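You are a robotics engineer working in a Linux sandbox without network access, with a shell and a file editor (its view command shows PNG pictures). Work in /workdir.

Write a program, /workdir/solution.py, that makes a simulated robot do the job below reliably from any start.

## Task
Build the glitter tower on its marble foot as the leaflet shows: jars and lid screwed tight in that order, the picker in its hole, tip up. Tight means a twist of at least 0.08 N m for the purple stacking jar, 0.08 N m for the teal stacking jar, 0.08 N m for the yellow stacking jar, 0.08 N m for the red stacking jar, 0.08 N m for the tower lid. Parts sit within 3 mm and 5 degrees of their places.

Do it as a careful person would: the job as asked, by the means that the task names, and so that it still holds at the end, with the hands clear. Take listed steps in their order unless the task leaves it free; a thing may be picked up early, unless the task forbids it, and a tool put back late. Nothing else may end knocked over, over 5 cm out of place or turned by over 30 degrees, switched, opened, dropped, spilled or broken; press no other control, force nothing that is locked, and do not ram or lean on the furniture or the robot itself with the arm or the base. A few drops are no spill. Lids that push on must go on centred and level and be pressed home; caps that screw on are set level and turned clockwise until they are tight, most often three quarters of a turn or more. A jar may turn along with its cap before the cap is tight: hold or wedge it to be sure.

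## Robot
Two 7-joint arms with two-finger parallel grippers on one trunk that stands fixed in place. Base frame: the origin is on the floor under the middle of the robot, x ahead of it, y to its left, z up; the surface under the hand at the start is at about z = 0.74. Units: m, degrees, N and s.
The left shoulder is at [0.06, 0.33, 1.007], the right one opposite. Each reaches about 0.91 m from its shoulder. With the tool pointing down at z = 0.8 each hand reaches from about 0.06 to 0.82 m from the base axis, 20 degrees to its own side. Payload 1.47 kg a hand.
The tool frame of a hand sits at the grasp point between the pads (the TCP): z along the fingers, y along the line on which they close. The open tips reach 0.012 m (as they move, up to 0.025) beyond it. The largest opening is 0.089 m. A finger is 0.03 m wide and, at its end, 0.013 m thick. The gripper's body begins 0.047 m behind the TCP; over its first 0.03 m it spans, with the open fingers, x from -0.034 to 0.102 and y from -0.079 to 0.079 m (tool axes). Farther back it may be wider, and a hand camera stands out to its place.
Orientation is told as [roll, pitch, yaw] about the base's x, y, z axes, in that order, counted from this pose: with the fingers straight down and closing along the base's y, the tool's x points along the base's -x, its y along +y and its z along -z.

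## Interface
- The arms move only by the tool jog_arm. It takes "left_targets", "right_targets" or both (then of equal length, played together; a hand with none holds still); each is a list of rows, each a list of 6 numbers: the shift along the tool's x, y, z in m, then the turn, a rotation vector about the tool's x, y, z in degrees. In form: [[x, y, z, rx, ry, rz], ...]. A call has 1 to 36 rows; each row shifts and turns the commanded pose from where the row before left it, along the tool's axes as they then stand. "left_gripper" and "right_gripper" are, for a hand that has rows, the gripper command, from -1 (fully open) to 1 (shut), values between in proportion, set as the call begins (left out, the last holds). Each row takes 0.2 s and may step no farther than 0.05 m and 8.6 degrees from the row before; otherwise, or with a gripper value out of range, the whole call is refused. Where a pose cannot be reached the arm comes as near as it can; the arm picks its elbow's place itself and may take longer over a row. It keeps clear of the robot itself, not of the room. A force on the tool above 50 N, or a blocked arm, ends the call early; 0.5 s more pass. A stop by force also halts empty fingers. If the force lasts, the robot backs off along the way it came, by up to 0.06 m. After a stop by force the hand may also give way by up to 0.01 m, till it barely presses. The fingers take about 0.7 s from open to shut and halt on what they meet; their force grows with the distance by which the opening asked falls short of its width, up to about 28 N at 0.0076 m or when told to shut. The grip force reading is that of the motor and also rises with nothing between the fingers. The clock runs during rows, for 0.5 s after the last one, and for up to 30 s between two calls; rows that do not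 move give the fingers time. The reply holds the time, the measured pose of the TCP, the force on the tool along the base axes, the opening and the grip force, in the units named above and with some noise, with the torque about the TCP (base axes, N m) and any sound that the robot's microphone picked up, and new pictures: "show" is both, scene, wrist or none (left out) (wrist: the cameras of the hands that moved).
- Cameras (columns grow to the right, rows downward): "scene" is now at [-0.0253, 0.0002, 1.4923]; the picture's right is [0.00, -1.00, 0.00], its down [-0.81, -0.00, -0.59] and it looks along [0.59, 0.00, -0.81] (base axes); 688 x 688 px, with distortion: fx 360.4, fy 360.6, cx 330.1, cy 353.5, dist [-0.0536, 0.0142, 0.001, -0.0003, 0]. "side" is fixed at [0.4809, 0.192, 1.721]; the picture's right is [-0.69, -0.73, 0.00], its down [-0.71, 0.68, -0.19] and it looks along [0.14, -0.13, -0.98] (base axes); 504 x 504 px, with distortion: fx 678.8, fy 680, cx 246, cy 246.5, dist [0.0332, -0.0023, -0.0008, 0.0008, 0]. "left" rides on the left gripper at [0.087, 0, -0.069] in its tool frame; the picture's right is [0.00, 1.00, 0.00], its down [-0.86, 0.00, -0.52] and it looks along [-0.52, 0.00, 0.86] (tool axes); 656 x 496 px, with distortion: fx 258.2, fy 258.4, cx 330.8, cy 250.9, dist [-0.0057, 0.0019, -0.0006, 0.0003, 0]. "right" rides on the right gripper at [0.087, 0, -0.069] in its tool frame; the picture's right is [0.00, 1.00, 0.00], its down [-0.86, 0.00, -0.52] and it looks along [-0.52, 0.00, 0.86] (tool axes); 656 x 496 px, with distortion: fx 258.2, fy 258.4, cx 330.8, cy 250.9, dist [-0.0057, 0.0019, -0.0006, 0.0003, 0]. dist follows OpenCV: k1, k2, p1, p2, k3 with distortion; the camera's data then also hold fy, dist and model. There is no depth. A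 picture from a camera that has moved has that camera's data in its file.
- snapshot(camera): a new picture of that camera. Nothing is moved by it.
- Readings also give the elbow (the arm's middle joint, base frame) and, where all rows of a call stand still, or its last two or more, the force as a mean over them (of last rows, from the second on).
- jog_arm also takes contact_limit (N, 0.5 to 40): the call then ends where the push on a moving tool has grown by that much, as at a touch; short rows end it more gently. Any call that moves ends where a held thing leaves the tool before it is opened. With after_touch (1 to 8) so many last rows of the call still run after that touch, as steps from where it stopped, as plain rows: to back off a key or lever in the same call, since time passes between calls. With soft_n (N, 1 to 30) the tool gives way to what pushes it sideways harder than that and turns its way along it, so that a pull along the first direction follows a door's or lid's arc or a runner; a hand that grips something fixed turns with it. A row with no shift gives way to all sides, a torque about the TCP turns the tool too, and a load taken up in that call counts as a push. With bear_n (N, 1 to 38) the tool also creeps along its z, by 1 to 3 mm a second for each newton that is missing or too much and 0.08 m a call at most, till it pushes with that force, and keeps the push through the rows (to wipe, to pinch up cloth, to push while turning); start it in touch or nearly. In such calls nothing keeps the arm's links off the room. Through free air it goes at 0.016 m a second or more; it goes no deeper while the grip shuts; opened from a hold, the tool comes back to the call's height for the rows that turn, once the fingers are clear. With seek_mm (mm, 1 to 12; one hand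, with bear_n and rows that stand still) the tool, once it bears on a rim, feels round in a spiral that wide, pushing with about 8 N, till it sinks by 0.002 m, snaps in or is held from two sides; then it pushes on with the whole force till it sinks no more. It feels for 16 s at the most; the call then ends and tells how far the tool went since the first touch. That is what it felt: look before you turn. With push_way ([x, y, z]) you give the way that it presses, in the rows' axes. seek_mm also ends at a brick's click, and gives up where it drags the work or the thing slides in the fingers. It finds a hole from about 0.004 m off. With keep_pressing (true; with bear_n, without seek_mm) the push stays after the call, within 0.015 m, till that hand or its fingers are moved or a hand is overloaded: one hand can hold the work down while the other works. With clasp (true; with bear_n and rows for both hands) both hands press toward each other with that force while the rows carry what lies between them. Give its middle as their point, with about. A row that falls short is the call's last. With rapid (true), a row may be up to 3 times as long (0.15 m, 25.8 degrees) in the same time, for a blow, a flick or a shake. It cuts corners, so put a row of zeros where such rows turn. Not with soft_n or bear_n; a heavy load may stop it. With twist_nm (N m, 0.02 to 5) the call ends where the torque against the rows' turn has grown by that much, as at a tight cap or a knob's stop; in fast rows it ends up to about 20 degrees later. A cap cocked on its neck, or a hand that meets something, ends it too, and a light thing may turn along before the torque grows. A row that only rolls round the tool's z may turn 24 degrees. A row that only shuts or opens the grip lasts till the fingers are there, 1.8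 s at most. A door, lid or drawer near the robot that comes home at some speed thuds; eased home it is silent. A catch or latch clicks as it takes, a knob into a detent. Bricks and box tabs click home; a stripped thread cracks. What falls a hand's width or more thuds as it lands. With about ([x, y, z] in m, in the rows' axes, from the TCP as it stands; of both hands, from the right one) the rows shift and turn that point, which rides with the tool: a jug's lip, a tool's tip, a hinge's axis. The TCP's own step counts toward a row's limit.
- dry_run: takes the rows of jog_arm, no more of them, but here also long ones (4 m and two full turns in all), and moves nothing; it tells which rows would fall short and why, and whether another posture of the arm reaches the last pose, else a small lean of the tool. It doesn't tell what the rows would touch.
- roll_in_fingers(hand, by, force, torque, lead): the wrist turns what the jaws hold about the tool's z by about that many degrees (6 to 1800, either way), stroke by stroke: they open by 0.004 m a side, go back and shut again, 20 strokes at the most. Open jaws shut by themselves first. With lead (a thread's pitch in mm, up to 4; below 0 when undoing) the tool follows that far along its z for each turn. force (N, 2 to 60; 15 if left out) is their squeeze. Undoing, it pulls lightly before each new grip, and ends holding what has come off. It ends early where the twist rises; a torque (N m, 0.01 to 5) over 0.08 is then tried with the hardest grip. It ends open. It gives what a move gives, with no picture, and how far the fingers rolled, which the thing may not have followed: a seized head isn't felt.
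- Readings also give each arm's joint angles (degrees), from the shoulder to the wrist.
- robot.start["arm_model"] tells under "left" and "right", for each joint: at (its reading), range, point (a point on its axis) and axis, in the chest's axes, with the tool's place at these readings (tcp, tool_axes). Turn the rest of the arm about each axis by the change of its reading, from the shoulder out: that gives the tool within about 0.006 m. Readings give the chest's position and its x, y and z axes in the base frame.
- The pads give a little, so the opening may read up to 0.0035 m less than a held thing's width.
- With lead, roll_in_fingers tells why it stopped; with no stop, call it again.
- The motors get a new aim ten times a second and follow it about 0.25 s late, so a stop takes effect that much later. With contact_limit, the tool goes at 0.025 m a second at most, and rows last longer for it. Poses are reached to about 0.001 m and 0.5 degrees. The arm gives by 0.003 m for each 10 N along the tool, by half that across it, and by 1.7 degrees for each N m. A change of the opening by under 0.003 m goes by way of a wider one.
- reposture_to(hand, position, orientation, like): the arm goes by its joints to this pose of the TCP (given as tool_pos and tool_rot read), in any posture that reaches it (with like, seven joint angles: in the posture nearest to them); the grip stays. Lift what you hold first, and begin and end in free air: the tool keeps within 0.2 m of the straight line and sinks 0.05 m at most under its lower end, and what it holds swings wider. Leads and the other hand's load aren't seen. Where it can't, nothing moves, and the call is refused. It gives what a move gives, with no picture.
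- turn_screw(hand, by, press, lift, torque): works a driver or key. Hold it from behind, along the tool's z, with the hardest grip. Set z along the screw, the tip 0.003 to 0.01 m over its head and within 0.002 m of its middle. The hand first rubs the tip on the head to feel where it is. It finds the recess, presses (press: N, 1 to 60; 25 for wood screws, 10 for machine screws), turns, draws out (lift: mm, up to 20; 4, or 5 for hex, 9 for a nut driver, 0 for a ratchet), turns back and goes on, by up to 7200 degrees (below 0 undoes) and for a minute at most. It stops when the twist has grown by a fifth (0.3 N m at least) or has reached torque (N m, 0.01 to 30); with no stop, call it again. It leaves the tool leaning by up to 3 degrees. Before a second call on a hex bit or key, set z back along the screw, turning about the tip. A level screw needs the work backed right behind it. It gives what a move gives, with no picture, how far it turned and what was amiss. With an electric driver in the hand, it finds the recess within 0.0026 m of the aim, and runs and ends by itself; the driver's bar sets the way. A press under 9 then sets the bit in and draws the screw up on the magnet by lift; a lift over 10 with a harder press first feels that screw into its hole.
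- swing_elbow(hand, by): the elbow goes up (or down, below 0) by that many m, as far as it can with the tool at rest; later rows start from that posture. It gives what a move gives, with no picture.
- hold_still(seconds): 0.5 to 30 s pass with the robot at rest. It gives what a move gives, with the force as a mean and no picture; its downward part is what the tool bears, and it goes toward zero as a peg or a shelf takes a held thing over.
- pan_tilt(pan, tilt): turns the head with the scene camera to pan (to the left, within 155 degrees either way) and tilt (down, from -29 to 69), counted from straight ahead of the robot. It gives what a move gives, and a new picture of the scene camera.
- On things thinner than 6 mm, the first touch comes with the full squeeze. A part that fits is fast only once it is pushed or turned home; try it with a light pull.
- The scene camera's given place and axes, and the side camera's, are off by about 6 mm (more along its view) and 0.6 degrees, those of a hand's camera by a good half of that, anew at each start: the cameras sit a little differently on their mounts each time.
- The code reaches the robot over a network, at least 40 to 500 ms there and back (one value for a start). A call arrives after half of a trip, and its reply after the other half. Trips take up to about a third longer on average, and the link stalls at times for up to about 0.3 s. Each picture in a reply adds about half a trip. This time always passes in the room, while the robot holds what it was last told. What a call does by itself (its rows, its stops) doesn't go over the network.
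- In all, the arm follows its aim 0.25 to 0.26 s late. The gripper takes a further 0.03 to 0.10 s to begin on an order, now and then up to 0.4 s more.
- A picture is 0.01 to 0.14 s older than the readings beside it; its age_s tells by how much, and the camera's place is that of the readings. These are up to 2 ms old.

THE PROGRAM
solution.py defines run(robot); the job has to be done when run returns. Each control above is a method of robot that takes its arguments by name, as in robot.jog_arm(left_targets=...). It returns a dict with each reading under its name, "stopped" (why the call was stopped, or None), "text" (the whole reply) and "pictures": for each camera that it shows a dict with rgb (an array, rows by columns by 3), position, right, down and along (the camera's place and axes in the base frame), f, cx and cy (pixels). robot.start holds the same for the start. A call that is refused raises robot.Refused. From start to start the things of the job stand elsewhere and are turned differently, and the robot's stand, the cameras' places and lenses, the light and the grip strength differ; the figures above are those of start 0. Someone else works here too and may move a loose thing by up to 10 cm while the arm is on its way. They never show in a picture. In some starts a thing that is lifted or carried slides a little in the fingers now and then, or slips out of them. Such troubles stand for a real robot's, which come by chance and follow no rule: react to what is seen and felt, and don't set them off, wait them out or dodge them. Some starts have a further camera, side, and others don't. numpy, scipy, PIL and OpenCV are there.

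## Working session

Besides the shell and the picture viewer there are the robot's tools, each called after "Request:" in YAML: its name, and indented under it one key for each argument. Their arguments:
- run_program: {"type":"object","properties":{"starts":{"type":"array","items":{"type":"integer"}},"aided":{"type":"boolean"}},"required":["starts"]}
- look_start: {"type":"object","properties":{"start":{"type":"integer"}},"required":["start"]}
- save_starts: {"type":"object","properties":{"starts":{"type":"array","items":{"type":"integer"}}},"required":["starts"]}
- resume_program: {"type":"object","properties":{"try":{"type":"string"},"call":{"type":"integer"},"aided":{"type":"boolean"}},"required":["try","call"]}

Start 0 reads:
time_s: 0.0
left_tool_pos: [0.3721, 0.1226, 1.088]
left_tool_rot: [0.0, 0.0, 0.0]
left_contact_force: [0.5, 0.2, -0.2]
left_torque: [0.03, 0.02, 0.02]
left_grip_width: 0.0889
left_gripper_force: 0.1
left_joint angles: [43.6, -20.3, -8.1, 117.1, -2.8, 83.0, -143.7]
left_elbow: [0.0263, 0.3743, 1.2993]
right_tool_pos: [0.4265, -0.1793, 1.0241]
right_tool_rot: [0.0, 0.0, 0.0]
right_contact_force: [-0.6, 0.5, 0.0]
right_torque: [0.02, -0.01, 0.0]
right_grip_width: 0.0888
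right_gripper_force: 0.1
right_joint angles: [66.1, -20.7, -37.8, 123.5, -13.0, 73.5, -146.1]
right_elbow: [0.0626, -0.4002, 1.2948]
chest position: [-0.0001, -0.0, 1.007]
chest axes: [[1.0, -0.0002, 0.0], [0.0002, 1.0, 0.0], [0.0, 0.0, 1.0]]
head pan, tilt: [0.2, 53.9]
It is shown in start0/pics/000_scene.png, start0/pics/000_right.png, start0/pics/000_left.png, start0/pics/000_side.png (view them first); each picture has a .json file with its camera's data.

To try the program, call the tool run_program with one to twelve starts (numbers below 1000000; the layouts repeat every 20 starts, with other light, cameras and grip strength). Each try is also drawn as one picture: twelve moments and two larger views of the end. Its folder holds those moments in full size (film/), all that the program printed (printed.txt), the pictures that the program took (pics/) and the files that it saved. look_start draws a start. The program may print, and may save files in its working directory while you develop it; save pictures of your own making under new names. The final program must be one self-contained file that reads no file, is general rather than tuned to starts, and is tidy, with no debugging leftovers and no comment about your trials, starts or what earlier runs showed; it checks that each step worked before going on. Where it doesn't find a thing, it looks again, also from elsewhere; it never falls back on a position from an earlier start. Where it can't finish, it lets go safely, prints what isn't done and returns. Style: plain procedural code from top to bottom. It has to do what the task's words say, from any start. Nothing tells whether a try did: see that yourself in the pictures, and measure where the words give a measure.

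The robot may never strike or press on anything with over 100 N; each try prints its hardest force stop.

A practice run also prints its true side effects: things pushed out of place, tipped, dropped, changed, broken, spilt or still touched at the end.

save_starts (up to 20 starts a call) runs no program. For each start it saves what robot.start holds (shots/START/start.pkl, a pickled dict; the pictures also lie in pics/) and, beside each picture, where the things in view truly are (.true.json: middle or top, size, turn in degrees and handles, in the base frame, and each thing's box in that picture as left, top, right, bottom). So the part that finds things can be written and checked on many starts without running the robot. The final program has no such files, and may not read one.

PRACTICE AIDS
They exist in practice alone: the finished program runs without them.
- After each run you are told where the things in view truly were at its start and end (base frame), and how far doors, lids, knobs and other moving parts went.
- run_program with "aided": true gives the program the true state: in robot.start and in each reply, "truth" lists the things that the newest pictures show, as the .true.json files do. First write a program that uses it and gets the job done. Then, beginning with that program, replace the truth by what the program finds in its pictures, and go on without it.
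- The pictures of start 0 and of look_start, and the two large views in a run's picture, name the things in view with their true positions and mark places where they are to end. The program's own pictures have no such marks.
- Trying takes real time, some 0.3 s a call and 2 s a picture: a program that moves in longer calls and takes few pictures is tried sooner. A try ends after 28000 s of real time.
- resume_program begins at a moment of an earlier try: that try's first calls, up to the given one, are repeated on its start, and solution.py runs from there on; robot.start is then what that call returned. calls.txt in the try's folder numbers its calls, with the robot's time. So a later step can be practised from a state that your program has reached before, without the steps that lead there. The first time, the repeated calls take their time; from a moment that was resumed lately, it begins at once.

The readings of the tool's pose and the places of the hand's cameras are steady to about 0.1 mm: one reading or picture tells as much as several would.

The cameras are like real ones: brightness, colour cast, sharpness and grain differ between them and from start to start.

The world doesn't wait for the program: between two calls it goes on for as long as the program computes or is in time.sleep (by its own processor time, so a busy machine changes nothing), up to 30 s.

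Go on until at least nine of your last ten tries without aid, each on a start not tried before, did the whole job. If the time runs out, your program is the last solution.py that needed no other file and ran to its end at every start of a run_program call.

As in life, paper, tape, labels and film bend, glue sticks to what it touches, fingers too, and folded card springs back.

```bash
cd /workdir; ls -laR . | head -50; cat start0/pics/*.json; nproc; free -g; python3 -c "import cv2, scipy, numpy, sys; print(cv2.__version__, scipy.__version__, numpy.__version__, sys.version)"
```

```text
.:
total 16
drwxr-xr-x  4 agent agent 4096 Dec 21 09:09 .
drwxr-xr-x 22 root  root  4096 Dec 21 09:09 ..
drwxr-xr-x  2 agent agent 4096 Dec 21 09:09 pics
drwxr-xr-x  3 agent agent 4096 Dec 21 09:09 start0

./pics:
total 8
drwxr-xr-x 2 agent agent 4096 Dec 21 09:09 .
drwxr-xr-x 4 agent agent 4096 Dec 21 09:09 ..

./start0:
total 12
drwxr-xr-x 3 agent agent 4096 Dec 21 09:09 .
drwxr-xr-x 4 agent agent 4096 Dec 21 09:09 ..
drwxr-xr-x 2 agent agent 4096 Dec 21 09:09 pics

./start0/pics:
total 1604
drwxr-xr-x 2 agent agent   4096 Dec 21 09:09 .
drwxr-xr-x 3 agent agent   4096 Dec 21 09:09 ..
-rw-r--r-- 1 agent agent    271 Jan  1  1970 000_left.json
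-rw-r--r-- 1 agent agent 394980 Jan  1  1970 000_left.png
-rw-r--r-- 1 agent agent    274 Jan  1  1970 000_right.json
-rw-r--r-- 1 agent agent 379881 Jan  1  1970 000_right.png
-rw-r--r-- 1 agent agent    274 Jan  1  1970 000_scene.json
-rw-r--r-- 1 agent agent 547453 Jan  1  1970 000_scene.png
-rw-r--r-- 1 agent agent    273 Jan  1  1970 000_side.json
-rw-r--r-- 1 agent agent 287483 Jan  1  1970 000_side.png
{"position": [0.2853, 0.1229, 1.1561], "right": [0.0004, 1.0, 0.0003], "down": [0.8561, -0.0005, 0.5166], "along": [0.5166, 0.0, -0.8561], "f": 258.2, "cx": 330.8, "cy": 250.9, "fy": 258.4, "dist": [-0.0057, 0.0019, -0.0006, 0.0003, 0], "model": "radial", "age_s": 0.093}{"position": [0.3406, -0.1794, 1.0927], "right": [0.0004, 1.0, -0.0], "down": [0.8562, -0.0003, 0.5167], "along": [0.5167, -0.0002, -0.8562], "f": 258.2, "cx": 330.8, "cy": 250.9, "fy": 258.4, "dist": [-0.0057, 0.0019, -0.0006, 0.0003, 0], "model": "radial", "age_s": 0.092}{"position": [-0.0253, 0.0002, 1.4923], "right": [0.0032, -1.0, 0.0], "down": [-0.8076, -0.0026, -0.5897], "along": [0.5897, 0.0019, -0.8076], "f": 360.4, "cx": 330.1, "cy": 353.5, "fy": 360.6, "dist": [-0.0536, 0.0142, 0.001, -0.0003, 0], "model": "radial", "age_s": 0.102}{"position": [0.4809, 0.192, 1.721], "right": [-0.6871, -0.7265, 0.0], "down": [-0.7138, 0.675, -0.1868], "along": [0.1357, -0.1284, -0.9824], "f": 678.8, "cx": 246.0, "cy": 246.5, "fy": 680.0, "dist": [0.0332, -0.0023, -0.0008, 0.0008, 0], "model": "radial", "age_s": 0.1}2
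               total        used        free      shared  buff/cache   available
Mem:               3           0           3           0           0           3
Swap:              0           0           0
4.12.0 1.16.1 2.3.5 3.13.15 (main, Aug  5 2026, 12:25:43) [GCC 15.3.0]
```

View /workdir/start0/pics/000_scene.png

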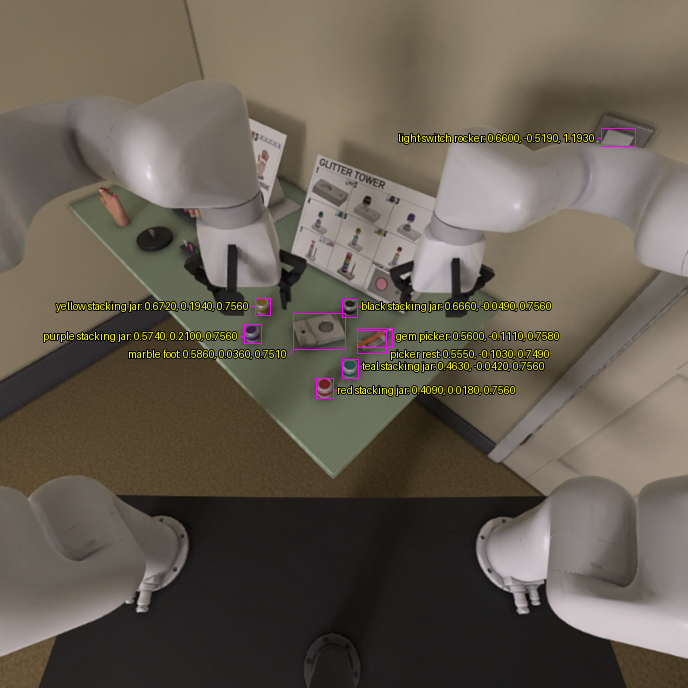

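View /workdir/start0/pics/000_right.png

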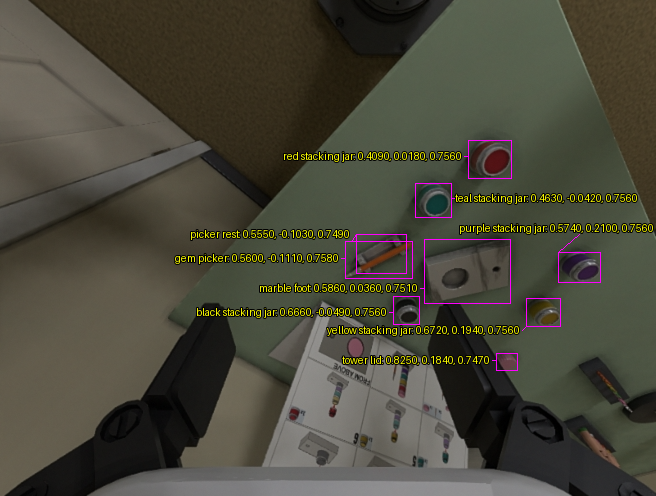

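View /workdir/start0/pics/000_left.png

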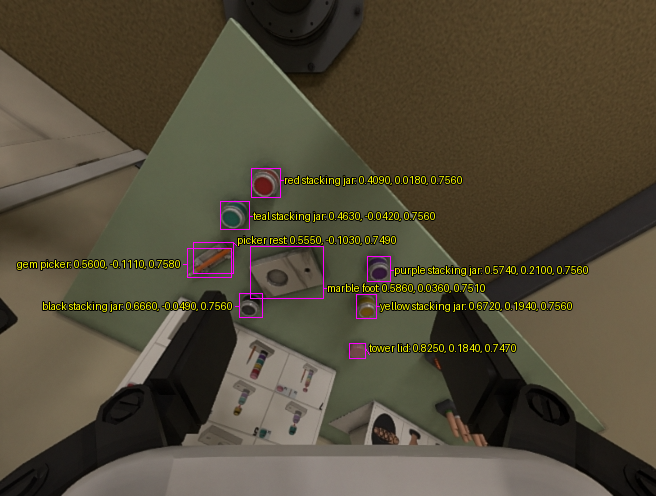

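View /workdir/start0/pics/000_side.png

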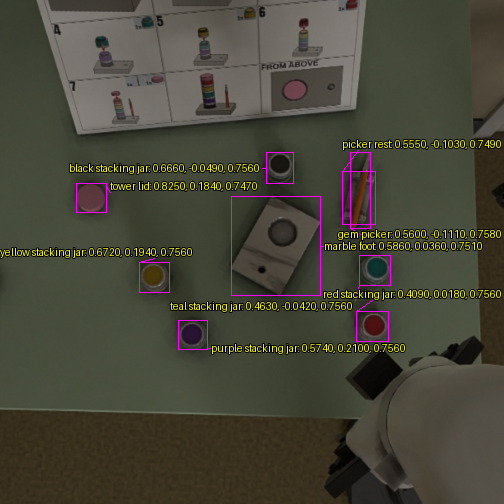

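Request:
save_starts:
  starts: [0,1,2,3,4,5,6,7,8,9,10,11,12,13,14,15,16,17,18,19]

```text
shots/0: start.pkl, pics/000_scene.true.json, pics/000_right.true.json, pics/000_left.true.json, pics/000_side.true.json
shots/1: start.pkl, pics/000_scene.true.json, pics/000_right.true.json, pics/000_left.true.json, pics/000_side.true.json
shots/2: start.pkl, pics/000_scene.true.json, pics/000_right.true.json, pics/000_left.true.json, pics/000_side.true.json
shots/3: start.pkl, pics/000_scene.true.json, pics/000_right.true.json, pics/000_left.true.json, pics/000_side.true.json
shots/4: start.pkl, pics/000_scene.true.json, pics/000_right.true.json, pics/000_left.true.json, pics/000_side.true.json
shots/5: start.pkl, pics/000_scene.true.json, pics/000_right.true.json, pics/000_left.true.json, pics/000_side.true.json
shots/6: start.pkl, pics/000_scene.true.json, pics/000_right.true.json, pics/000_left.true.json, pics/000_side.true.json
shots/7: start.pkl, pics/000_scene.true.json, pics/000_right.true.json, pics/000_left.true.json, pics/000_side.true.json
shots/8: start.pkl, pics/000_scene.true.json, pics/000_right.true.json, pics/000_left.true.json, pics/000_side.true.json
shots/9: start.pkl, pics/000_scene.true.json, pics/000_right.true.json, pics/000_left.true.json, pics/000_side.true.json
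shots/10: start.pkl, pics/000_scene.true.json, pics/000_right.true.json, pics/000_left.true.json, pics/000_side.true.json
shots/11: start.pkl, pics/000_scene.true.json, pics/000_right.true.json, pics/000_left.true.json, pics/000_side.true.json
shots/12: start.pkl, pics/000_scene.true.json, pics/000_right.true.json, pics/000_left.true.json, pics/000_side.true.json
shots/13: start.pkl, pics/000_scene.true.json, pics/000_right.true.json, pics/000_left.true.json, pics/000_side.true.json
shots/14: start.pkl, pics/000_scene.true.json, pics/000_right.true.json, pics/000_left.true.json, pics/000_side.true.json
shots/15: start.pkl, pics/000_scene.true.json, pics/000_right.true.json, pics/000_left.true.json, pics/000_side.true.json
shots/16: start.pkl, pics/000_scene.true.json, pics/000_right.true.json, pics/000_left.true.json, pics/000_side.true.json
shots/17: start.pkl, pics/000_scene.true.json, pics/000_right.true.json, pics/000_left.true.json, pics/000_side.true.json
shots/18: start.pkl, pics/000_scene.true.json, pics/000_right.true.json, pics/000_left.true.json, pics/000_side.true.json
shots/19: start.pkl, pics/000_scene.true.json, pics/000_right.true.json, pics/000_left.true.json, pics/000_side.true.json
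```

```bash
cd /workdir; ls shots/0 shots/0/pics shots/1/pics; cat shots/0/pics/000_right.true.json; echo; python3 -c "
import pickle
s=pickle.load(open('shots/0/start.pkl','rb'))
for k,v in s.items():
    if k=='pictures':
        for c,p in v.items(): print(c,{a:(b.shape if a=='rgb' else b) for a,b in p.items()})
    else: print(k,repr(v))
"
```

```text
shots/0:
pics
start.pkl

shots/0/pics:
000_left.json
000_left.png
000_left.true.json
000_right.json
000_right.png
000_right.true.json
000_scene.json
000_scene.png
000_scene.true.json
000_side.json
000_side.png
000_side.true.json

shots/1/pics:
000_left.json
000_left.png
000_left.true.json
000_right.json
000_right.png
000_right.true.json
000_scene.json
000_scene.png
000_scene.true.json
000_side.json
000_side.png
000_side.true.json
{"time_s": 0.0, "things": [{"name": "marble foot", "centre": [0.586, 0.036, 0.751], "size": [0.12, 0.08, 0.022], "yaw": 107.0, "tilt": 0, "foot_top_z": [0.74, 0.762], "box": [424, 239, 510, 303]}, {"name": "black stacking jar", "centre": [0.666, -0.049, 0.756], "size": [0.04, 0.04, 0.032], "yaw": 24.0, "tilt": 0, "foot_top_z": [0.74, 0.772], "box": [393, 296, 419, 324]}, {"name": "gem picker", "centre": [0.56, -0.111, 0.758], "size": [0.009, 0.009, 0.115], "yaw": -147.0, "tilt": 90, "foot_top_z": [0.754, 0.763], "box": [345, 241, 412, 278]}, {"name": "purple stacking jar", "centre": [0.574, 0.21, 0.756], "size": [0.04, 0.04, 0.032], "yaw": -135.0, "tilt": 0, "foot_top_z": [0.74, 0.772], "box": [558, 252, 600, 282]}, {"name": "teal stacking jar", "centre": [0.463, -0.042, 0.756], "size": [0.04, 0.04, 0.032], "yaw": -117.0, "tilt": 0, "foot_top_z": [0.74, 0.772], "box": [415, 183, 451, 217]}, {"name": "yellow stacking jar", "centre": [0.672, 0.194, 0.756], "size": [0.04, 0.04, 0.032], "yaw": -79.0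, "tilt": 0, "foot_top_z": [0.74, 0.772], "box": [526, 298, 560, 326]}, {"name": "red stacking jar", "centre": [0.409, 0.018, 0.756], "size": [0.04, 0.04, 0.032], "yaw": -154.0, "tilt": 0, "foot_top_z": [0.74, 0.772], "box": [468, 140, 511, 178]}, {"name": "tower lid", "centre": [0.825, 0.184, 0.747], "size": [0.04, 0.04, 0.014], "yaw": 106.0, "tilt": 0, "foot_top_z": [0.74, 0.754], "box": [496, 353, 517, 370]}, {"name": "picker rest", "centre": [0.555, -0.103, 0.749], "size": [0.032, 0.072, 0.018], "yaw": -147.0, "tilt": 0, "foot_top_z": [0.74, 0.758], "box": [356, 234, 406, 273]}, {"name": "light switch rocker", "centre": [0.66, -0.519, 1.193], "handles": [[0.661, -0.519, 1.173]], "moves": "turns", "axis": [-0.71, -0.71, 0.0], "pivot": [0.661, -0.52, 1.193], "now": 7.0, "shut_open": [-7.0, 7.0]}]}
stopped None
text 'time_s: 0.0\nleft_tool_pos: [0.3721, 0.1226, 1.088]\nleft_tool_rot: [0.0, 0.0, 0.0]\nleft_contact_force: [0.5, 0.2, -0.2]\nleft_torque: [0.03, 0.02, 0.02]\nleft_grip_width: 0.0889\nleft_gripper_force: 0.1\nleft_joint angles: [43.6, -20.3, -8.1, 117.1, -2.8, 83.0, -143.7]\nleft_elbow: [0.0263, 0.3743, 1.2993]\nright_tool_pos: [0.4265, -0.1793, 1.0241]\nright_tool_rot: [0.0, 0.0, 0.0]\nright_contact_force: [-0.6, 0.5, 0.0]\nright_torque: [0.02, -0.01, 0.0]\nright_grip_width: 0.0888\nright_gripper_force: 0.1\nright_joint angles: [66.1, -20.7, -37.8, 123.5, -13.0, 73.5, -146.1]\nright_elbow: [0.0626, -0.4002, 1.2948]\nchest position: [-0.0001, -0.0, 1.007]\nchest axes: [[1.0, -0.0002, 0.0], [0.0002, 1.0, 0.0], [0.0, 0.0, 1.0]]\nhead pan, tilt: [0.2, 53.9]'
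time_s 0.0
left_tool_pos [0.3721, 0.1226, 1.088]
left_tool_rot [0.0, 0.0, 0.0]
left_contact_force [0.5, 0.2, -0.2]
left_torque [0.03, 0.02, 0.02]
left_grip_width 0.0889
left_gripper_force 0.1
left_joint angles [43.6, -20.3, -8.1, 117.1, -2.8, 83.0, -143.7]
left_elbow [0.0263, 0.3743, 1.2993]
right_tool_pos [0.4265, -0.1793, 1.0241]
right_tool_rot [0.0, 0.0, 0.0]
right_contact_force [-0.6, 0.5, 0.0]
right_torque [0.02, -0.01, 0.0]
right_grip_width 0.0888
right_gripper_force 0.1
right_joint angles [66.1, -20.7, -37.8, 123.5, -13.0, 73.5, -146.1]
right_elbow [0.0626, -0.4002, 1.2948]
chest position [-0.0001, -0.0, 1.007]
chest axes [[1.0, -0.0002, 0.0], [0.0002, 1.0, 0.0], [0.0, 0.0, 1.0]]
head pan, tilt [0.2, 53.9]
scene {'position': array([-2.5300e-02,  2.0000e-04,  1.4923e+00]), 'right': array([ 0.0032, -1.    ,  0.    ]), 'down': array([-0.8076, -0.0026, -0.5897]), 'along': array([ 0.5897,  0.0019, -0.8076]), 'f': 360.4, 'cx': 330.1, 'cy': 353.5, 'fy': 360.6, 'dist': array([-0.0536,  0.0142,  0.001 , -0.0003,  0.    ]), 'model': 'radial', 'age_s': 0.102, 'rgb': (688, 688, 3)}
right {'position': array([ 0.3406, -0.1794,  1.0927]), 'right': array([ 4.e-04,  1.e+00, -0.e+00]), 'down': array([ 8.562e-01, -3.000e-04,  5.167e-01]), 'along': array([ 5.167e-01, -2.000e-04, -8.562e-01]), 'f': 258.2, 'cx': 330.8, 'cy': 250.9, 'fy': 258.4, 'dist': array([-0.0057,  0.0019, -0.0006,  0.0003,  0.    ]), 'model': 'radial', 'age_s': 0.092, 'rgb': (496, 656, 3)}
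left {'position': array([0.2853, 0.1229, 1.1561]), 'right': array([4.e-04, 1.e+00, 3.e-04]), 'down': array([ 8.561e-01, -5.000e-04,  5.166e-01]), 'along': array([ 0.5166,  0.    , -0.8561]), 'f': 258.2, 'cx': 330.8, 'cy': 250.9, 'fy': 258.4, 'dist': array([-0.0057,  0.0019, -0.0006,  0.0003,  0.    ]), 'model': 'radial', 'age_s': 0.093, 'rgb': (496, 656, 3)}
side {'position': array([0.4809, 0.192 , 1.721 ]), 'right': array([-0.6871, -0.7265,  0.    ]), 'down': array([-0.7138,  0.675 , -0.1868]), 'along': array([ 0.1357, -0.1284, -0.9824]), 'f': 678.8, 'cx': 246.0, 'cy': 246.5, 'fy': 680.0, 'dist': array([ 0.0332, -0.0023, -0.0008,  0.0008,  0.    ]), 'model': 'radial', 'age_s': 0.1, 'rgb': (504, 504, 3)}
arm_model {'left': {'at': [43.61, -20.26, -8.1, 117.1, -2.83, 82.97, -143.66], 'range': [[-175.0, 175.0], [-116.0, 118.0], [-175.0, 175.0], [-3.0, 181.0], [-175.0, 175.0], [-95.0, 178.0], [-175.0, 175.0]], 'point': [[0.06, 0.33, 0.0], [0.06, 0.33, 0.0], [-0.0135, 0.4, 0.2749], [0.027, 0.3717, 0.2929], [0.3106, 0.1677, 0.3278], [0.3106, 0.1677, 0.3278], [0.3719, 0.1227, 0.2308]], 'axis': [[0.0, 0.0, -1.0], [0.6898, 0.724, 0.0], [0.2507, -0.2388, -0.9381], [0.5871, 0.808, -0.0488], [-0.7994, 0.5882, 0.1223], [0.5927, 0.8054, 0.0001], [-0.0001, -0.0001, 1.0]], 'slides': [False, False, False, False, False, False, False], 'tcp': [0.3719, 0.1227, 0.081], 'tool_axes': [[-1.0, 0.0002, -0.0001], [0.0002, 1.0, 0.0001], [0.0001, 0.0001, -1.0]]}, 'right': {'at': [66.11, -20.66, -37.84, 123.51, -13.05, 73.48, -146.13], 'range': [[-175.0, 175.0], [-116.0, 118.0], [-175.0, 175.0], [-3.0, 181.0], [-175.0, 175.0], [-95.0, 178.0], [-175.0, 175.0]], 'point': [[0.06, -0.33, 0.0], [0.06, -0.33, 0.0], [0.0181, -0.4245, 0.2742], [0.0633, -0.4021, 0.2888], [0.3635, -0.2217, 0.2638], [0.3635, -0.2217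, 0.2638], [0.4266, -0.1793, 0.1668]], 'axis': [[0.0, 0.0, 1.0], [-0.9143, 0.405, 0.0], [-0.1429, -0.3226, 0.9357], [-0.4895, 0.8447, 0.2165], [0.7961, 0.5342, -0.2843], [-0.5572, 0.8304, 0.0], [0.0001, 0.0001, -1.0]], 'slides': [False, False, False, False, False, False, False], 'tcp': [0.4266, -0.1793, 0.017], 'tool_axes': [[-1.0, 0.0002, -0.0001], [0.0002, 1.0, 0.0001], [0.0001, 0.0001, -1.0]]}}
```

```bash
cd /workdir; mkdir -p dev v; cat > dev/lay.py <<'E'
import json,glob,pickle
for s in range(20):
    T={}
    seen={}
    for f in sorted(glob.glob(f'shots/{s}/pics/*.true.json')):
        for t in json.load(open(f))['things']:
            T[t['name']]=t; seen.setdefault(t['name'],[]).append(f.split('_')[1].split('.')[0][:2])
    S=pickle.load(open(f'shots/{s}/start.pkl','rb'))
    print('---',s,list(S['pictures']),S['left_tool_pos'],S['left_tool_rot'],S['right_tool_pos'],S['right_tool_rot'],S['head pan, tilt'])
    for n,t in T.items():
        print('   ',n,t['centre'],t.get('size'),t.get('yaw'),t.get('tilt'),t.get('foot_top_z'),','.join(seen[n]))
E
python3 dev/lay.py
```

```text
--- 0 ['scene', 'right', 'left', 'side'] [0.3721, 0.1226, 1.088] [0.0, 0.0, 0.0] [0.4265, -0.1793, 1.0241] [0.0, 0.0, 0.0] [0.2, 53.9]
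    marble foot [0.586, 0.036, 0.751] [0.12, 0.08, 0.022] 107.0 0 [0.74, 0.762] le,ri,sc,si
    black stacking jar [0.666, -0.049, 0.756] [0.04, 0.04, 0.032] 24.0 0 [0.74, 0.772] le,ri,sc,si
    gem picker [0.56, -0.111, 0.758] [0.009, 0.009, 0.115] -147.0 90 [0.754, 0.763] le,ri,sc,si
    purple stacking jar [0.574, 0.21, 0.756] [0.04, 0.04, 0.032] -135.0 0 [0.74, 0.772] le,ri,sc,si
    teal stacking jar [0.463, -0.042, 0.756] [0.04, 0.04, 0.032] -117.0 0 [0.74, 0.772] le,ri,sc,si
    yellow stacking jar [0.672, 0.194, 0.756] [0.04, 0.04, 0.032] -79.0 0 [0.74, 0.772] le,ri,sc,si
    red stacking jar [0.409, 0.018, 0.756] [0.04, 0.04, 0.032] -154.0 0 [0.74, 0.772] le,ri,sc,si
    tower lid [0.825, 0.184, 0.747] [0.04, 0.04, 0.014] 106.0 0 [0.74, 0.754] le,ri,sc,si
    picker rest [0.555, -0.103, 0.749] [0.032, 0.072, 0.018] -147.0 0 [0.74, 0.758] le,ri,sc,si
    light switch rocker [0.66, -0.519, 1.193] None None None None le,ri,sc,si
--- 1 ['scene', 'right', 'left', 'side'] [0.4294, 0.3174, 1.005] [0.0, 0.0, 0.0] [0.4484, -0.1145, 0.9858] [0.0, 0.0, 0.0] [12.7, 51.7]
    marble foot [0.651, 0.267, 0.751] [0.12, 0.08, 0.022] -94.0 0 [0.74, 0.762] le,ri,sc,si
    black stacking jar [0.628, 0.108, 0.756] [0.04, 0.04, 0.032] -130.0 0 [0.74, 0.772] le,ri,sc,si
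    gem picker [0.574, -0.018, 0.758] [0.009, 0.009, 0.115] -135.0 90 [0.754, 0.763] le,ri,sc,si
    purple stacking jar [0.804, 0.311, 0.756] [0.04, 0.04, 0.032] 145.0 0 [0.74, 0.772] le,ri,sc,si
    teal stacking jar [0.66, 0.029, 0.756] [0.04, 0.04, 0.032] -38.0 0 [0.74, 0.772] le,ri,sc,si
    yellow stacking jar [0.832, 0.212, 0.756] [0.04, 0.04, 0.032] 3.0 0 [0.74, 0.772] le,ri,sc,si
    red stacking jar [0.442, 0.024, 0.756] [0.04, 0.04, 0.032] 85.0 0 [0.74, 0.772] le,ri,sc,si
    tower lid [0.514, 0.181, 0.747] [0.04, 0.04, 0.014] -93.0 0 [0.74, 0.754] le,ri,sc,si
    picker rest [0.567, -0.011, 0.749] [0.032, 0.072, 0.018] -135.0 0 [0.74, 0.758] le,ri,sc,si
    glitter tower leaflet [0.814, -0.101, 0.873] [0.42, 0.193, 0.265] -118.0 0 [0.74, 1.005] le,ri,sc,si
--- 2 ['scene', 'right', 'left', 'side'] [0.3832, 0.0806, 1.0851] [0.0, 0.0, 0.0] [0.401, -0.231, 1.0445] [0.0, 0.0, 0.0] [-6.4, 53.6]
    marble foot [0.583, -0.011, 0.751] [0.12, 0.08, 0.022] -171.0 0 [0.74, 0.762] le,ri,sc,si
    black stacking jar [0.405, 0.012, 0.756] [0.04, 0.04, 0.032] -11.0 0 [0.74, 0.772] le,ri,sc,si
    gem picker [0.436, -0.172, 0.758] [0.009, 0.009, 0.115] -143.0 90 [0.754, 0.763] le,ri,sc,si
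    purple stacking jar [0.645, 0.106, 0.756] [0.04, 0.04, 0.032] -44.0 0 [0.74, 0.772] le,ri,sc,si
    teal stacking jar [0.565, -0.168, 0.756] [0.04, 0.04, 0.032] 34.0 0 [0.74, 0.772] le,ri,sc,si
    yellow stacking jar [0.518, 0.146, 0.756] [0.04, 0.04, 0.032] 74.0 0 [0.74, 0.772] le,ri,sc,si
    red stacking jar [0.651, -0.138, 0.756] [0.04, 0.04, 0.032] -95.0 0 [0.74, 0.772] le,ri,sc,si
    tower lid [0.708, 0.147, 0.747] [0.04, 0.04, 0.014] -173.0 0 [0.74, 0.754] le,ri,sc,si
    picker rest [0.43, -0.164, 0.749] [0.032, 0.072, 0.018] -143.0 0 [0.74, 0.758] le,ri,sc,si
--- 3 ['scene', 'right', 'left', 'side'] [0.3717, 0.1229, 1.0819] [0.0, 0.0, 0.0] [0.3681, -0.1335, 1.0792] [0.0, 0.0, 0.0] [8.6, 53.6]
    marble foot [0.56, 0.03, 0.751] [0.12, 0.08, 0.022] 128.0 0 [0.74, 0.762] le,ri,sc,si
    black stacking jar [0.757, 0.074, 0.756] [0.04, 0.04, 0.032] -124.0 0 [0.74, 0.772] le,ri,sc,si
    gem picker [0.489, -0.119, 0.758] [0.009, 0.009, 0.115] -126.0 90 [0.754, 0.763] le,ri,sc,si
    purple stacking jar [0.743, 0.334, 0.756] [0.04, 0.04, 0.032] -78.0 0 [0.74, 0.772] le,ri,sc,si
    teal stacking jar [0.465, 0.156, 0.756] [0.04, 0.04, 0.032] -28.0 0 [0.74, 0.772] le,ri,sc,si
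    yellow stacking jar [0.648, -0.04, 0.756] [0.04, 0.04, 0.032] 118.0 0 [0.74, 0.772] le,ri,sc,si
    red stacking jar [0.39, -0.075, 0.756] [0.04, 0.04, 0.032] -58.0 0 [0.74, 0.772] le,ri,sc,si
    tower lid [0.7, 0.124, 0.747] [0.04, 0.04, 0.014] 104.0 0 [0.74, 0.754] le,ri,sc,si
    picker rest [0.481, -0.113, 0.749] [0.032, 0.072, 0.018] -126.0 0 [0.74, 0.758] le,ri,sc,si
--- 4 ['scene', 'right', 'left', 'side'] [0.4559, 0.2069, 0.9843] [0.0, 0.0, 0.0] [0.4403, -0.1426, 1.0447] [0.0, 0.0, 0.0] [-0.7, 48.5]
    marble foot [0.734, 0.197, 0.751] [0.12, 0.08, 0.022] -152.0 0 [0.74, 0.762] le,ri,sc,si
    black stacking jar [0.789, 0.077, 0.756] [0.04, 0.04, 0.032] -141.0 0 [0.74, 0.772] le,ri,sc,si
    gem picker [0.58, -0.048, 0.758] [0.009, 0.009, 0.115] -135.0 90 [0.754, 0.763] le,ri,sc,si
    purple stacking jar [0.572, 0.215, 0.756] [0.04, 0.04, 0.032] 116.0 0 [0.74, 0.772] le,ri,sc,si
    teal stacking jar [0.597, -0.173, 0.756] [0.04, 0.04, 0.032] 71.0 0 [0.74, 0.772] le,ri,sc,si
    yellow stacking jar [0.67, 0.058, 0.756] [0.04, 0.04, 0.032] 129.0 0 [0.74, 0.772] le,ri,sc,si
    red stacking jar [0.724, -0.099, 0.756] [0.04, 0.04, 0.032] 73.0 0 [0.74, 0.772] le,ri,sc,si
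    tower lid [0.832, 0.264, 0.747] [0.04, 0.04, 0.014] -105.0 0 [0.74, 0.754] le,ri,sc,si
    picker rest [0.573, -0.041, 0.749] [0.032, 0.072, 0.018] -135.0 0 [0.74, 0.758] le,ri,sc,si
--- 5 ['scene', 'right', 'left', 'side'] [0.4464, 0.3215, 1.0124] [0.0, 0.0, 0.0] [0.448, -0.1163, 0.984] [0.0, 0.0, 0.0] [10.3, 42.6]
    marble foot [0.715, 0.272, 0.751] [0.12, 0.08, 0.022] -1.0 0 [0.74, 0.762] le,ri,sc,si
    black stacking jar [0.689, 0.123, 0.756] [0.04, 0.04, 0.032] 50.0 0 [0.74, 0.772] le,ri,sc,si
    gem picker [0.475, -0.053, 0.758] [0.009, 0.009, 0.115] -155.0 90 [0.754, 0.763] le,ri,sc,si
    purple stacking jar [0.537, 0.011, 0.756] [0.04, 0.04, 0.032] 151.0 0 [0.74, 0.772] le,ri,sc,si
    teal stacking jar [0.589, 0.067, 0.756] [0.04, 0.04, 0.032] -179.0 0 [0.74, 0.772] le,ri,sc,si
    yellow stacking jar [0.805, 0.032, 0.756] [0.04, 0.04, 0.032] 129.0 0 [0.74, 0.772] le,ri,sc,si
    red stacking jar [0.598, -0.075, 0.756] [0.04, 0.04, 0.032] -45.0 0 [0.74, 0.772] le,ri,sc,si
    tower lid [0.853, 0.244, 0.747] [0.04, 0.04, 0.014] -152.0 0 [0.74, 0.754] le,ri,sc,si
    picker rest [0.471, -0.045, 0.749] [0.032, 0.072, 0.018] -155.0 0 [0.74, 0.758] le,ri,sc,si
--- 6 ['scene', 'right', 'left', 'side'] [0.4533, 0.1934, 0.9867] [0.0, 0.0, 0.0] [0.445, -0.1268, 1.0403] [0.0, 0.0, 0.0] [6.9, 42.7]
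    marble foot [0.632, 0.073, 0.751] [0.12, 0.08, 0.022] 110.0 0 [0.74, 0.762] le,ri,sc,si
    black stacking jar [0.671, -0.054, 0.756] [0.04, 0.04, 0.032] -149.0 0 [0.74, 0.772] le,ri,sc,si
    gem picker [0.548, -0.123, 0.758] [0.009, 0.009, 0.115] -116.0 90 [0.754, 0.763] le,ri,sc,si
    purple stacking jar [0.512, 0.012, 0.756] [0.04, 0.04, 0.032] 101.0 0 [0.74, 0.772] le,ri,sc,si
    teal stacking jar [0.442, 0.05, 0.756] [0.04, 0.04, 0.032] 154.0 0 [0.74, 0.772] le,ri,sc,si
    yellow stacking jar [0.818, 0.195, 0.756] [0.04, 0.04, 0.032] -79.0 0 [0.74, 0.772] le,ri,sc,si
    red stacking jar [0.727, 0.17, 0.756] [0.04, 0.04, 0.032] -124.0 0 [0.74, 0.772] le,ri,sc,si
    tower lid [0.795, 0.119, 0.747] [0.04, 0.04, 0.014] -57.0 0 [0.74, 0.754] le,ri,sc,si
    picker rest [0.539, -0.119, 0.749] [0.032, 0.072, 0.018] -116.0 0 [0.74, 0.758] le,ri,sc,si
    glitter tower leaflet [0.813, -0.138, 0.873] [0.42, 0.193, 0.265] -135.0 0 [0.74, 1.005] le,ri,sc,si
--- 7 ['scene', 'right', 'left', 'side'] [0.4204, 0.1936, 1.019] [0.0, 0.0, 0.0] [0.4448, -0.1282, 1.0191] [0.0, 0.0, 0.0] [11.2, 43.7]
    marble foot [0.657, 0.129, 0.751] [0.12, 0.08, 0.022] 0.0 0 [0.74, 0.762] le,ri,sc,si
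    black stacking jar [0.644, -0.046, 0.756] [0.04, 0.04, 0.032] -151.0 0 [0.74, 0.772] le,ri,sc,si
    gem picker [0.463, -0.074, 0.758] [0.009, 0.009, 0.115] -126.0 90 [0.754, 0.763] le,ri,sc,si
    purple stacking jar [0.67, 0.28, 0.756] [0.04, 0.04, 0.032] 119.0 0 [0.74, 0.772] le,ri,sc,si
    teal stacking jar [0.477, 0.12, 0.756] [0.04, 0.04, 0.032] 24.0 0 [0.74, 0.772] le,ri,sc,si
    yellow stacking jar [0.535, 0.214, 0.756] [0.04, 0.04, 0.032] -52.0 0 [0.74, 0.772] le,ri,sc,si
    red stacking jar [0.695, 0.015, 0.756] [0.04, 0.04, 0.032] -129.0 0 [0.74, 0.772] le,ri,sc,si
    tower lid [0.765, 0.25, 0.747] [0.04, 0.04, 0.014] -7.0 0 [0.74, 0.754] le,ri,sc,si
    picker rest [0.456, -0.069, 0.749] [0.032, 0.072, 0.018] -126.0 0 [0.74, 0.758] le,ri,sc,si
--- 8 ['scene', 'right', 'left', 'side'] [0.4597, 0.2719, 1.008] [-0.1, -0.1, 0.0] [0.4437, -0.1316, 1.0451] [0.0, 0.0, 0.0] [-5.5, 49.0]
    marble foot [0.523, 0.085, 0.751] [0.12, 0.08, 0.022] 128.0 0 [0.74, 0.762] le,ri,sc,si
    black stacking jar [0.657, 0.19, 0.756] [0.04, 0.04, 0.032] 51.0 0 [0.74, 0.772] le,ri,sc,si
    gem picker [0.504, -0.094, 0.758] [0.009, 0.009, 0.115] -152.0 90 [0.754, 0.763] le,ri,sc,si
    purple stacking jar [0.675, 0.106, 0.756] [0.04, 0.04, 0.032] -46.0 0 [0.74, 0.772] le,ri,sc,si
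    teal stacking jar [0.419, -0.132, 0.756] [0.04, 0.04, 0.032] -177.0 0 [0.74, 0.772] le,ri,sc,si
    yellow stacking jar [0.706, 0.28, 0.756] [0.04, 0.04, 0.032] -146.0 0 [0.74, 0.772] le,ri,sc,si
    red stacking jar [0.758, 0.172, 0.756] [0.04, 0.04, 0.032] -114.0 0 [0.74, 0.772] le,ri,sc,si
    tower lid [0.649, 0.015, 0.747] [0.04, 0.04, 0.014] -124.0 0 [0.74, 0.754] le,ri,sc,si
    picker rest [0.5, -0.086, 0.749] [0.032, 0.072, 0.018] -152.0 0 [0.74, 0.758] le,ri,sc,si
    glitter tower leaflet [0.777, -0.188, 0.873] [0.42, 0.193, 0.265] -121.0 0 [0.74, 1.005] le,ri,sc,si
--- 9 ['scene', 'right', 'left', 'side'] [0.3942, 0.2426, 1.0429] [0.0, 0.0, 0.0] [0.4345, -0.1594, 0.9915] [0.0, 0.0, 0.0] [6.0, 53.0]
    marble foot [0.59, 0.069, 0.751] [0.12, 0.08, 0.022] -20.0 0 [0.74, 0.762] le,ri,sc,si
    black stacking jar [0.709, -0.04, 0.756] [0.04, 0.04, 0.032] -50.0 0 [0.74, 0.772] le,ri,sc,si
    gem picker [0.538, -0.083, 0.758] [0.009, 0.009, 0.115] -96.0 90 [0.754, 0.763] le,ri,sc,si
    purple stacking jar [0.411, 0.009, 0.756] [0.04, 0.04, 0.032] 176.0 0 [0.74, 0.772] le,ri,sc,si
    teal stacking jar [0.664, 0.165, 0.756] [0.04, 0.04, 0.032] -61.0 0 [0.74, 0.772] le,ri,sc,si
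    yellow stacking jar [0.695, -0.144, 0.756] [0.04, 0.04, 0.032] -25.0 0 [0.74, 0.772] le,ri,sc,si
    red stacking jar [0.736, 0.116, 0.756] [0.04, 0.04, 0.032] -26.0 0 [0.74, 0.772] le,ri,sc,si
    tower lid [0.782, 0.006, 0.747] [0.04, 0.04, 0.014] 22.0 0 [0.74, 0.754] le,ri,sc,si
    picker rest [0.528, -0.082, 0.749] [0.032, 0.072, 0.018] -96.0 0 [0.74, 0.758] le,ri,sc,si
--- 10 ['scene', 'right', 'left', 'side'] [0.4849, 0.396, 0.9839] [0.1, -0.1, 0.0] [0.3906, -0.0311, 1.0897] [0.0, 0.0, 0.0] [8.2, 51.8]
    marble foot [0.683, 0.142, 0.751] [0.12, 0.08, 0.022] -57.0 0 [0.74, 0.762] le,ri,sc,si
    black stacking jar [0.505, 0.151, 0.756] [0.04, 0.04, 0.032] 120.0 0 [0.74, 0.772] le,ri,sc,si
    gem picker [0.581, 0.028, 0.758] [0.009, 0.009, 0.115] -168.0 90 [0.754, 0.763] le,ri,sc,si
    purple stacking jar [0.819, 0.264, 0.756] [0.04, 0.04, 0.032] -176.0 0 [0.74, 0.772] le,ri,sc,si
    teal stacking jar [0.761, 0.21, 0.756] [0.04, 0.04, 0.032] 67.0 0 [0.74, 0.772] le,ri,sc,si
    yellow stacking jar [0.704, 0.397, 0.756] [0.04, 0.04, 0.032] -49.0 0 [0.74, 0.772] le,ri,sc,si
    red stacking jar [0.62, 0.29, 0.756] [0.04, 0.04, 0.032] 111.0 0 [0.74, 0.772] le,ri,sc,si
    tower lid [0.716, 0.273, 0.747] [0.04, 0.04, 0.014] -138.0 0 [0.74, 0.754] le,ri,sc,si
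    picker rest [0.579, 0.037, 0.749] [0.032, 0.072, 0.018] -168.0 0 [0.74, 0.758] le,ri,sc,si
--- 11 ['scene', 'right', 'left', 'side'] [0.3894, 0.25, 1.0696] [0.0, 0.0, 0.0] [0.4429, -0.1336, 1.0559] [0.0, 0.0, 0.0] [4.1, 51.8]
    marble foot [0.667, 0.06, 0.751] [0.12, 0.08, 0.022] -5.0 0 [0.74, 0.762] le,ri,sc,si
    black stacking jar [0.541, 0.131, 0.756] [0.04, 0.04, 0.032] -50.0 0 [0.74, 0.772] le,ri,sc,si
    gem picker [0.563, -0.094, 0.758] [0.009, 0.009, 0.115] -138.0 90 [0.754, 0.763] le,ri,sc,si
    purple stacking jar [0.565, 0.237, 0.756] [0.04, 0.04, 0.032] -140.0 0 [0.74, 0.772] le,ri,sc,si
    teal stacking jar [0.432, 0.014, 0.756] [0.04, 0.04, 0.032] 136.0 0 [0.74, 0.772] le,ri,sc,si
    yellow stacking jar [0.616, -0.044, 0.756] [0.04, 0.04, 0.032] -31.0 0 [0.74, 0.772] le,ri,sc,si
    red stacking jar [0.485, 0.179, 0.756] [0.04, 0.04, 0.032] -8.0 0 [0.74, 0.772] le,ri,sc,si
    tower lid [0.68, 0.252, 0.747] [0.04, 0.04, 0.014] 87.0 0 [0.74, 0.754] le,ri,sc,si
    picker rest [0.557, -0.087, 0.749] [0.032, 0.072, 0.018] -138.0 0 [0.74, 0.758] le,ri,sc,si
    glitter tower leaflet [0.819, -0.113, 0.873] [0.42, 0.193, 0.265] -134.0 0 [0.74, 1.005] le,ri,sc,si
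--- 12 ['scene', 'right', 'left', 'side'] [0.4654, 0.2616, 1.0063] [-0.1, -0.1, 0.0] [0.432, -0.1656, 1.0503] [0.0, 0.0, 0.0] [6.6, 42.0]
    marble foot [0.659, 0.269, 0.751] [0.12, 0.08, 0.022] 163.0 0 [0.74, 0.762] le,ri,sc,si
    black stacking jar [0.708, 0.114, 0.756] [0.04, 0.04, 0.032] 130.0 0 [0.74, 0.772] le,ri,sc,si
    gem picker [0.595, -0.075, 0.758] [0.009, 0.009, 0.115] -135.0 90 [0.754, 0.763] le,ri,sc,si
    purple stacking jar [0.769, 0.018, 0.756] [0.04, 0.04, 0.032] -25.0 0 [0.74, 0.772] le,ri,sc,si
    teal stacking jar [0.579, -0.177, 0.756] [0.04, 0.04, 0.032] 86.0 0 [0.74, 0.772] le,ri,sc,si
    yellow stacking jar [0.562, 0.197, 0.756] [0.04, 0.04, 0.032] 62.0 0 [0.74, 0.772] le,ri,sc,si
    red stacking jar [0.502, 0.055, 0.756] [0.04, 0.04, 0.032] 31.0 0 [0.74, 0.772] le,ri,sc,si
    tower lid [0.87, 0.19, 0.747] [0.04, 0.04, 0.014] -30.0 0 [0.74, 0.754] le,ri,sc,si
    picker rest [0.588, -0.068, 0.749] [0.032, 0.072, 0.018] -135.0 0 [0.74, 0.758] le,ri,sc,si
    light switch rocker [0.695, -0.483, 1.193] None None None None le,ri,sc,si
--- 13 ['scene', 'right', 'left', 'side'] [0.4056, 0.2228, 1.0676] [0.0, 0.0, 0.0] [0.3841, -0.0749, 1.0627] [0.0, 0.0, -0.1] [8.2, 51.7]
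    marble foot [0.533, 0.099, 0.751] [0.12, 0.08, 0.022] -25.0 0 [0.74, 0.762] le,ri,sc,si
    black stacking jar [0.67, 0.352, 0.756] [0.04, 0.04, 0.032] -94.0 0 [0.74, 0.772] le,ri,sc,si
    gem picker [0.452, -0.04, 0.758] [0.009, 0.009, 0.115] -148.0 90 [0.754, 0.763] le,ri,sc,si
    purple stacking jar [0.753, 0.264, 0.756] [0.04, 0.04, 0.032] 4.0 0 [0.74, 0.772] le,ri,sc,si
    teal stacking jar [0.659, 0.05, 0.756] [0.04, 0.04, 0.032] -153.0 0 [0.74, 0.772] le,ri,sc,si
    yellow stacking jar [0.696, -0.01, 0.756] [0.04, 0.04, 0.032] 101.0 0 [0.74, 0.772] le,ri,sc,si
    red stacking jar [0.656, 0.207, 0.756] [0.04, 0.04, 0.032] -123.0 0 [0.74, 0.772] le,ri,sc,si
    tower lid [0.894, 0.247, 0.747] [0.04, 0.04, 0.014] 84.0 0 [0.74, 0.754] le,ri,sc,si
    picker rest [0.447, -0.032, 0.749] [0.032, 0.072, 0.018] -148.0 0 [0.74, 0.758] le,ri,sc,si
--- 14 ['scene', 'right', 'left', 'side'] [0.41, 0.215, 1.0367] [0.0, 0.0, 0.0] [0.3855, -0.0692, 1.0723] [0.0, 0.0, 0.0] [6.4, 51.1]
    marble foot [0.578, 0.118, 0.751] [0.12, 0.08, 0.022] -47.0 0 [0.74, 0.762] le,ri,sc,si
    black stacking jar [0.649, -0.09, 0.756] [0.04, 0.04, 0.032] -53.0 0 [0.74, 0.772] le,ri,sc,si
    gem picker [0.491, -0.106, 0.758] [0.009, 0.009, 0.115] -170.0 90 [0.754, 0.763] le,ri,sc,si
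    purple stacking jar [0.709, 0.13, 0.756] [0.04, 0.04, 0.032] 20.0 0 [0.74, 0.772] le,ri,sc,si
    teal stacking jar [0.477, 0.098, 0.756] [0.04, 0.04, 0.032] -151.0 0 [0.74, 0.772] le,ri,sc,si
    yellow stacking jar [0.667, 0.026, 0.756] [0.04, 0.04, 0.032] -27.0 0 [0.74, 0.772] le,ri,sc,si
    red stacking jar [0.773, 0.216, 0.756] [0.04, 0.04, 0.032] 123.0 0 [0.74, 0.772] le,ri,sc,si
    tower lid [0.686, 0.229, 0.747] [0.04, 0.04, 0.014] -117.0 0 [0.74, 0.754] le,ri,sc,si
    picker rest [0.489, -0.097, 0.749] [0.032, 0.072, 0.018] -170.0 0 [0.74, 0.758] le,ri,sc,si
--- 15 ['scene', 'right', 'left', 'side'] [0.4066, 0.221, 1.0533] [0.0, 0.0, 0.0] [0.4973, -0.0969, 1.004] [0.0, 0.0, 0.0] [1.0, 50.9]
    marble foot [0.673, 0.186, 0.751] [0.12, 0.08, 0.022] -120.0 0 [0.74, 0.762] le,ri,sc,si
    black stacking jar [0.673, -0.072, 0.756] [0.04, 0.04, 0.032] -55.0 0 [0.74, 0.772] le,ri,sc,si
    gem picker [0.512, 0.046, 0.758] [0.009, 0.009, 0.115] -107.0 90 [0.754, 0.763] le,ri,sc,si
    purple stacking jar [0.761, 0.064, 0.756] [0.04, 0.04, 0.032] -109.0 0 [0.74, 0.772] le,ri,sc,si
    teal stacking jar [0.597, 0.248, 0.756] [0.04, 0.04, 0.032] 40.0 0 [0.74, 0.772] le,ri,sc,si
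    yellow stacking jar [0.719, 0.335, 0.756] [0.04, 0.04, 0.032] -153.0 0 [0.74, 0.772] le,ri,sc,si
    red stacking jar [0.505, -0.139, 0.756] [0.04, 0.04, 0.032] 99.0 0 [0.74, 0.772] le,ri,sc,si
    tower lid [0.875, 0.198, 0.747] [0.04, 0.04, 0.014] -92.0 0 [0.74, 0.754] le,ri,sc,si
    picker rest [0.503, 0.049, 0.749] [0.032, 0.072, 0.018] -107.0 0 [0.74, 0.758] le,ri,sc,si
    glitter tower leaflet [0.867, -0.123, 0.873] [0.42, 0.193, 0.265] -127.0 0 [0.74, 1.005] le,ri,sc,si
--- 16 ['scene', 'right', 'left', 'side'] [0.4481, 0.1155, 0.9944] [0.0, 0.0, 0.0] [0.3883, -0.2519, 1.059] [0.0, 0.0, 0.0] [-4.7, 47.5]
    marble foot [0.671, 0.08, 0.751] [0.12, 0.08, 0.022] 152.0 0 [0.74, 0.762] le,ri,sc,si
    black stacking jar [0.519, -0.075, 0.756] [0.04, 0.04, 0.032] -87.0 0 [0.74, 0.772] le,ri,sc,si
    gem picker [0.496, -0.204, 0.758] [0.009, 0.009, 0.115] -162.0 90 [0.754, 0.763] le,ri,sc,si
    purple stacking jar [0.463, 0.043, 0.756] [0.04, 0.04, 0.032] -119.0 0 [0.74, 0.772] le,ri,sc,si
    teal stacking jar [0.382, -0.186, 0.756] [0.04, 0.04, 0.032] -34.0 0 [0.74, 0.772] le,ri,sc,si
    yellow stacking jar [0.78, 0.005, 0.756] [0.04, 0.04, 0.032] 51.0 0 [0.74, 0.772] le,ri,sc,si
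    red stacking jar [0.634, -0.064, 0.756] [0.04, 0.04, 0.032] -64.0 0 [0.74, 0.772] le,ri,sc,si
    tower lid [0.829, 0.109, 0.747] [0.04, 0.04, 0.014] -142.0 0 [0.74, 0.754] le,ri,sc,si
    picker rest [0.493, -0.195, 0.749] [0.032, 0.072, 0.018] -162.0 0 [0.74, 0.758] le,ri,sc,si
--- 17 ['scene', 'right', 'left', 'side'] [0.4418, 0.1377, 1.034] [0.0, 0.0, 0.0] [0.4394, -0.2303, 1.0713] [0.0, 0.0, -0.1] [-7.6, 51.1]
    marble foot [0.578, 0.028, 0.751] [0.12, 0.08, 0.022] 110.0 0 [0.74, 0.762] le,ri,sc,si
    black stacking jar [0.648, -0.193, 0.756] [0.04, 0.04, 0.032] -42.0 0 [0.74, 0.772] le,ri,sc,si
    gem picker [0.552, -0.175, 0.758] [0.009, 0.009, 0.115] -141.0 90 [0.754, 0.763] le,ri,sc,si
    purple stacking jar [0.64, -0.096, 0.756] [0.04, 0.04, 0.032] -42.0 0 [0.74, 0.772] le,ri,sc,si
    teal stacking jar [0.701, 0.107, 0.756] [0.04, 0.04, 0.032] -100.0 0 [0.74, 0.772] le,ri,sc,si
    yellow stacking jar [0.479, -0.089, 0.756] [0.04, 0.04, 0.032] 136.0 0 [0.74, 0.772] le,ri,sc,si
    red stacking jar [0.534, -0.249, 0.756] [0.04, 0.04, 0.032] 125.0 0 [0.74, 0.772] le,ri,sc,si
    tower lid [0.818, 0.035, 0.747] [0.04, 0.04, 0.014] -147.0 0 [0.74, 0.754] le,ri,sc,si
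    picker rest [0.546, -0.167, 0.749] [0.032, 0.072, 0.018] -141.0 0 [0.74, 0.758] le,ri,sc,si
--- 18 ['scene', 'right', 'left', 'side'] [0.4133, 0.2084, 1.0635] [0.0, 0.0, 0.0] [0.4434, -0.132, 1.0066] [0.0, 0.0, 0.0] [-4.1, 52.5]
    marble foot [0.488, 0.048, 0.751] [0.12, 0.08, 0.022] -104.0 0 [0.74, 0.762] le,ri,sc,si
    black stacking jar [0.561, -0.216, 0.756] [0.04, 0.04, 0.032] 43.0 0 [0.74, 0.772] le,ri,sc,si
    gem picker [0.38, -0.123, 0.758] [0.009, 0.009, 0.115] -120.0 90 [0.754, 0.763] le,ri,sc,si
    purple stacking jar [0.556, -0.088, 0.756] [0.04, 0.04, 0.032] 67.0 0 [0.74, 0.772] le,ri,sc,si
    teal stacking jar [0.617, 0.132, 0.756] [0.04, 0.04, 0.032] 117.0 0 [0.74, 0.772] le,ri,sc,si
    yellow stacking jar [0.611, -0.038, 0.756] [0.04, 0.04, 0.032] 168.0 0 [0.74, 0.772] le,ri,sc,si
    red stacking jar [0.814, 0.152, 0.756] [0.04, 0.04, 0.032] -57.0 0 [0.74, 0.772] le,ri,sc,si
    tower lid [0.597, 0.219, 0.747] [0.04, 0.04, 0.014] -158.0 0 [0.74, 0.754] le,ri,sc,si
    picker rest [0.372, -0.118, 0.749] [0.032, 0.072, 0.018] -120.0 0 [0.74, 0.758] le,ri,sc,si
    glitter tower leaflet [0.856, -0.189, 0.873] [0.42, 0.193, 0.265] -127.0 0 [0.74, 1.005] le,ri,sc,si
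--- 19 ['scene', 'right', 'left', 'side'] [0.4645, 0.263, 1.0114] [-0.1, -0.1, 0.0] [0.4352, -0.1573, 1.0346] [0.0, 0.0, 0.0] [4.0, 43.6]
    marble foot [0.517, 0.194, 0.751] [0.12, 0.08, 0.022] -29.0 0 [0.74, 0.762] le,ri,sc,si
    black stacking jar [0.456, 0.022, 0.756] [0.04, 0.04, 0.032] -176.0 0 [0.74, 0.772] le,ri,sc,si
    gem picker [0.557, -0.099, 0.758] [0.009, 0.009, 0.115] -120.0 90 [0.754, 0.763] le,ri,sc,si
    purple stacking jar [0.79, 0.067, 0.756] [0.04, 0.04, 0.032] 94.0 0 [0.74, 0.772] le,ri,sc,si
    teal stacking jar [0.589, -0.02, 0.756] [0.04, 0.04, 0.032] -87.0 0 [0.74, 0.772] le,ri,sc,si
    yellow stacking jar [0.649, 0.262, 0.756] [0.04, 0.04, 0.032] -148.0 0 [0.74, 0.772] le,ri,sc,si
    red stacking jar [0.618, 0.055, 0.756] [0.04, 0.04, 0.032] 148.0 0 [0.74, 0.772] le,ri,sc,si
    tower lid [0.667, 0.103, 0.747] [0.04, 0.04, 0.014] 172.0 0 [0.74, 0.754] le,ri,sc,si
    picker rest [0.549, -0.094, 0.749] [0.032, 0.072, 0.018] -120.0 0 [0.74, 0.758] le,ri,sc,si
    glitter tower leaflet [0.807, -0.148, 0.873] [0.42, 0.193, 0.265] -138.0 0 [0.74, 1.005] le,ri,sc,si
```

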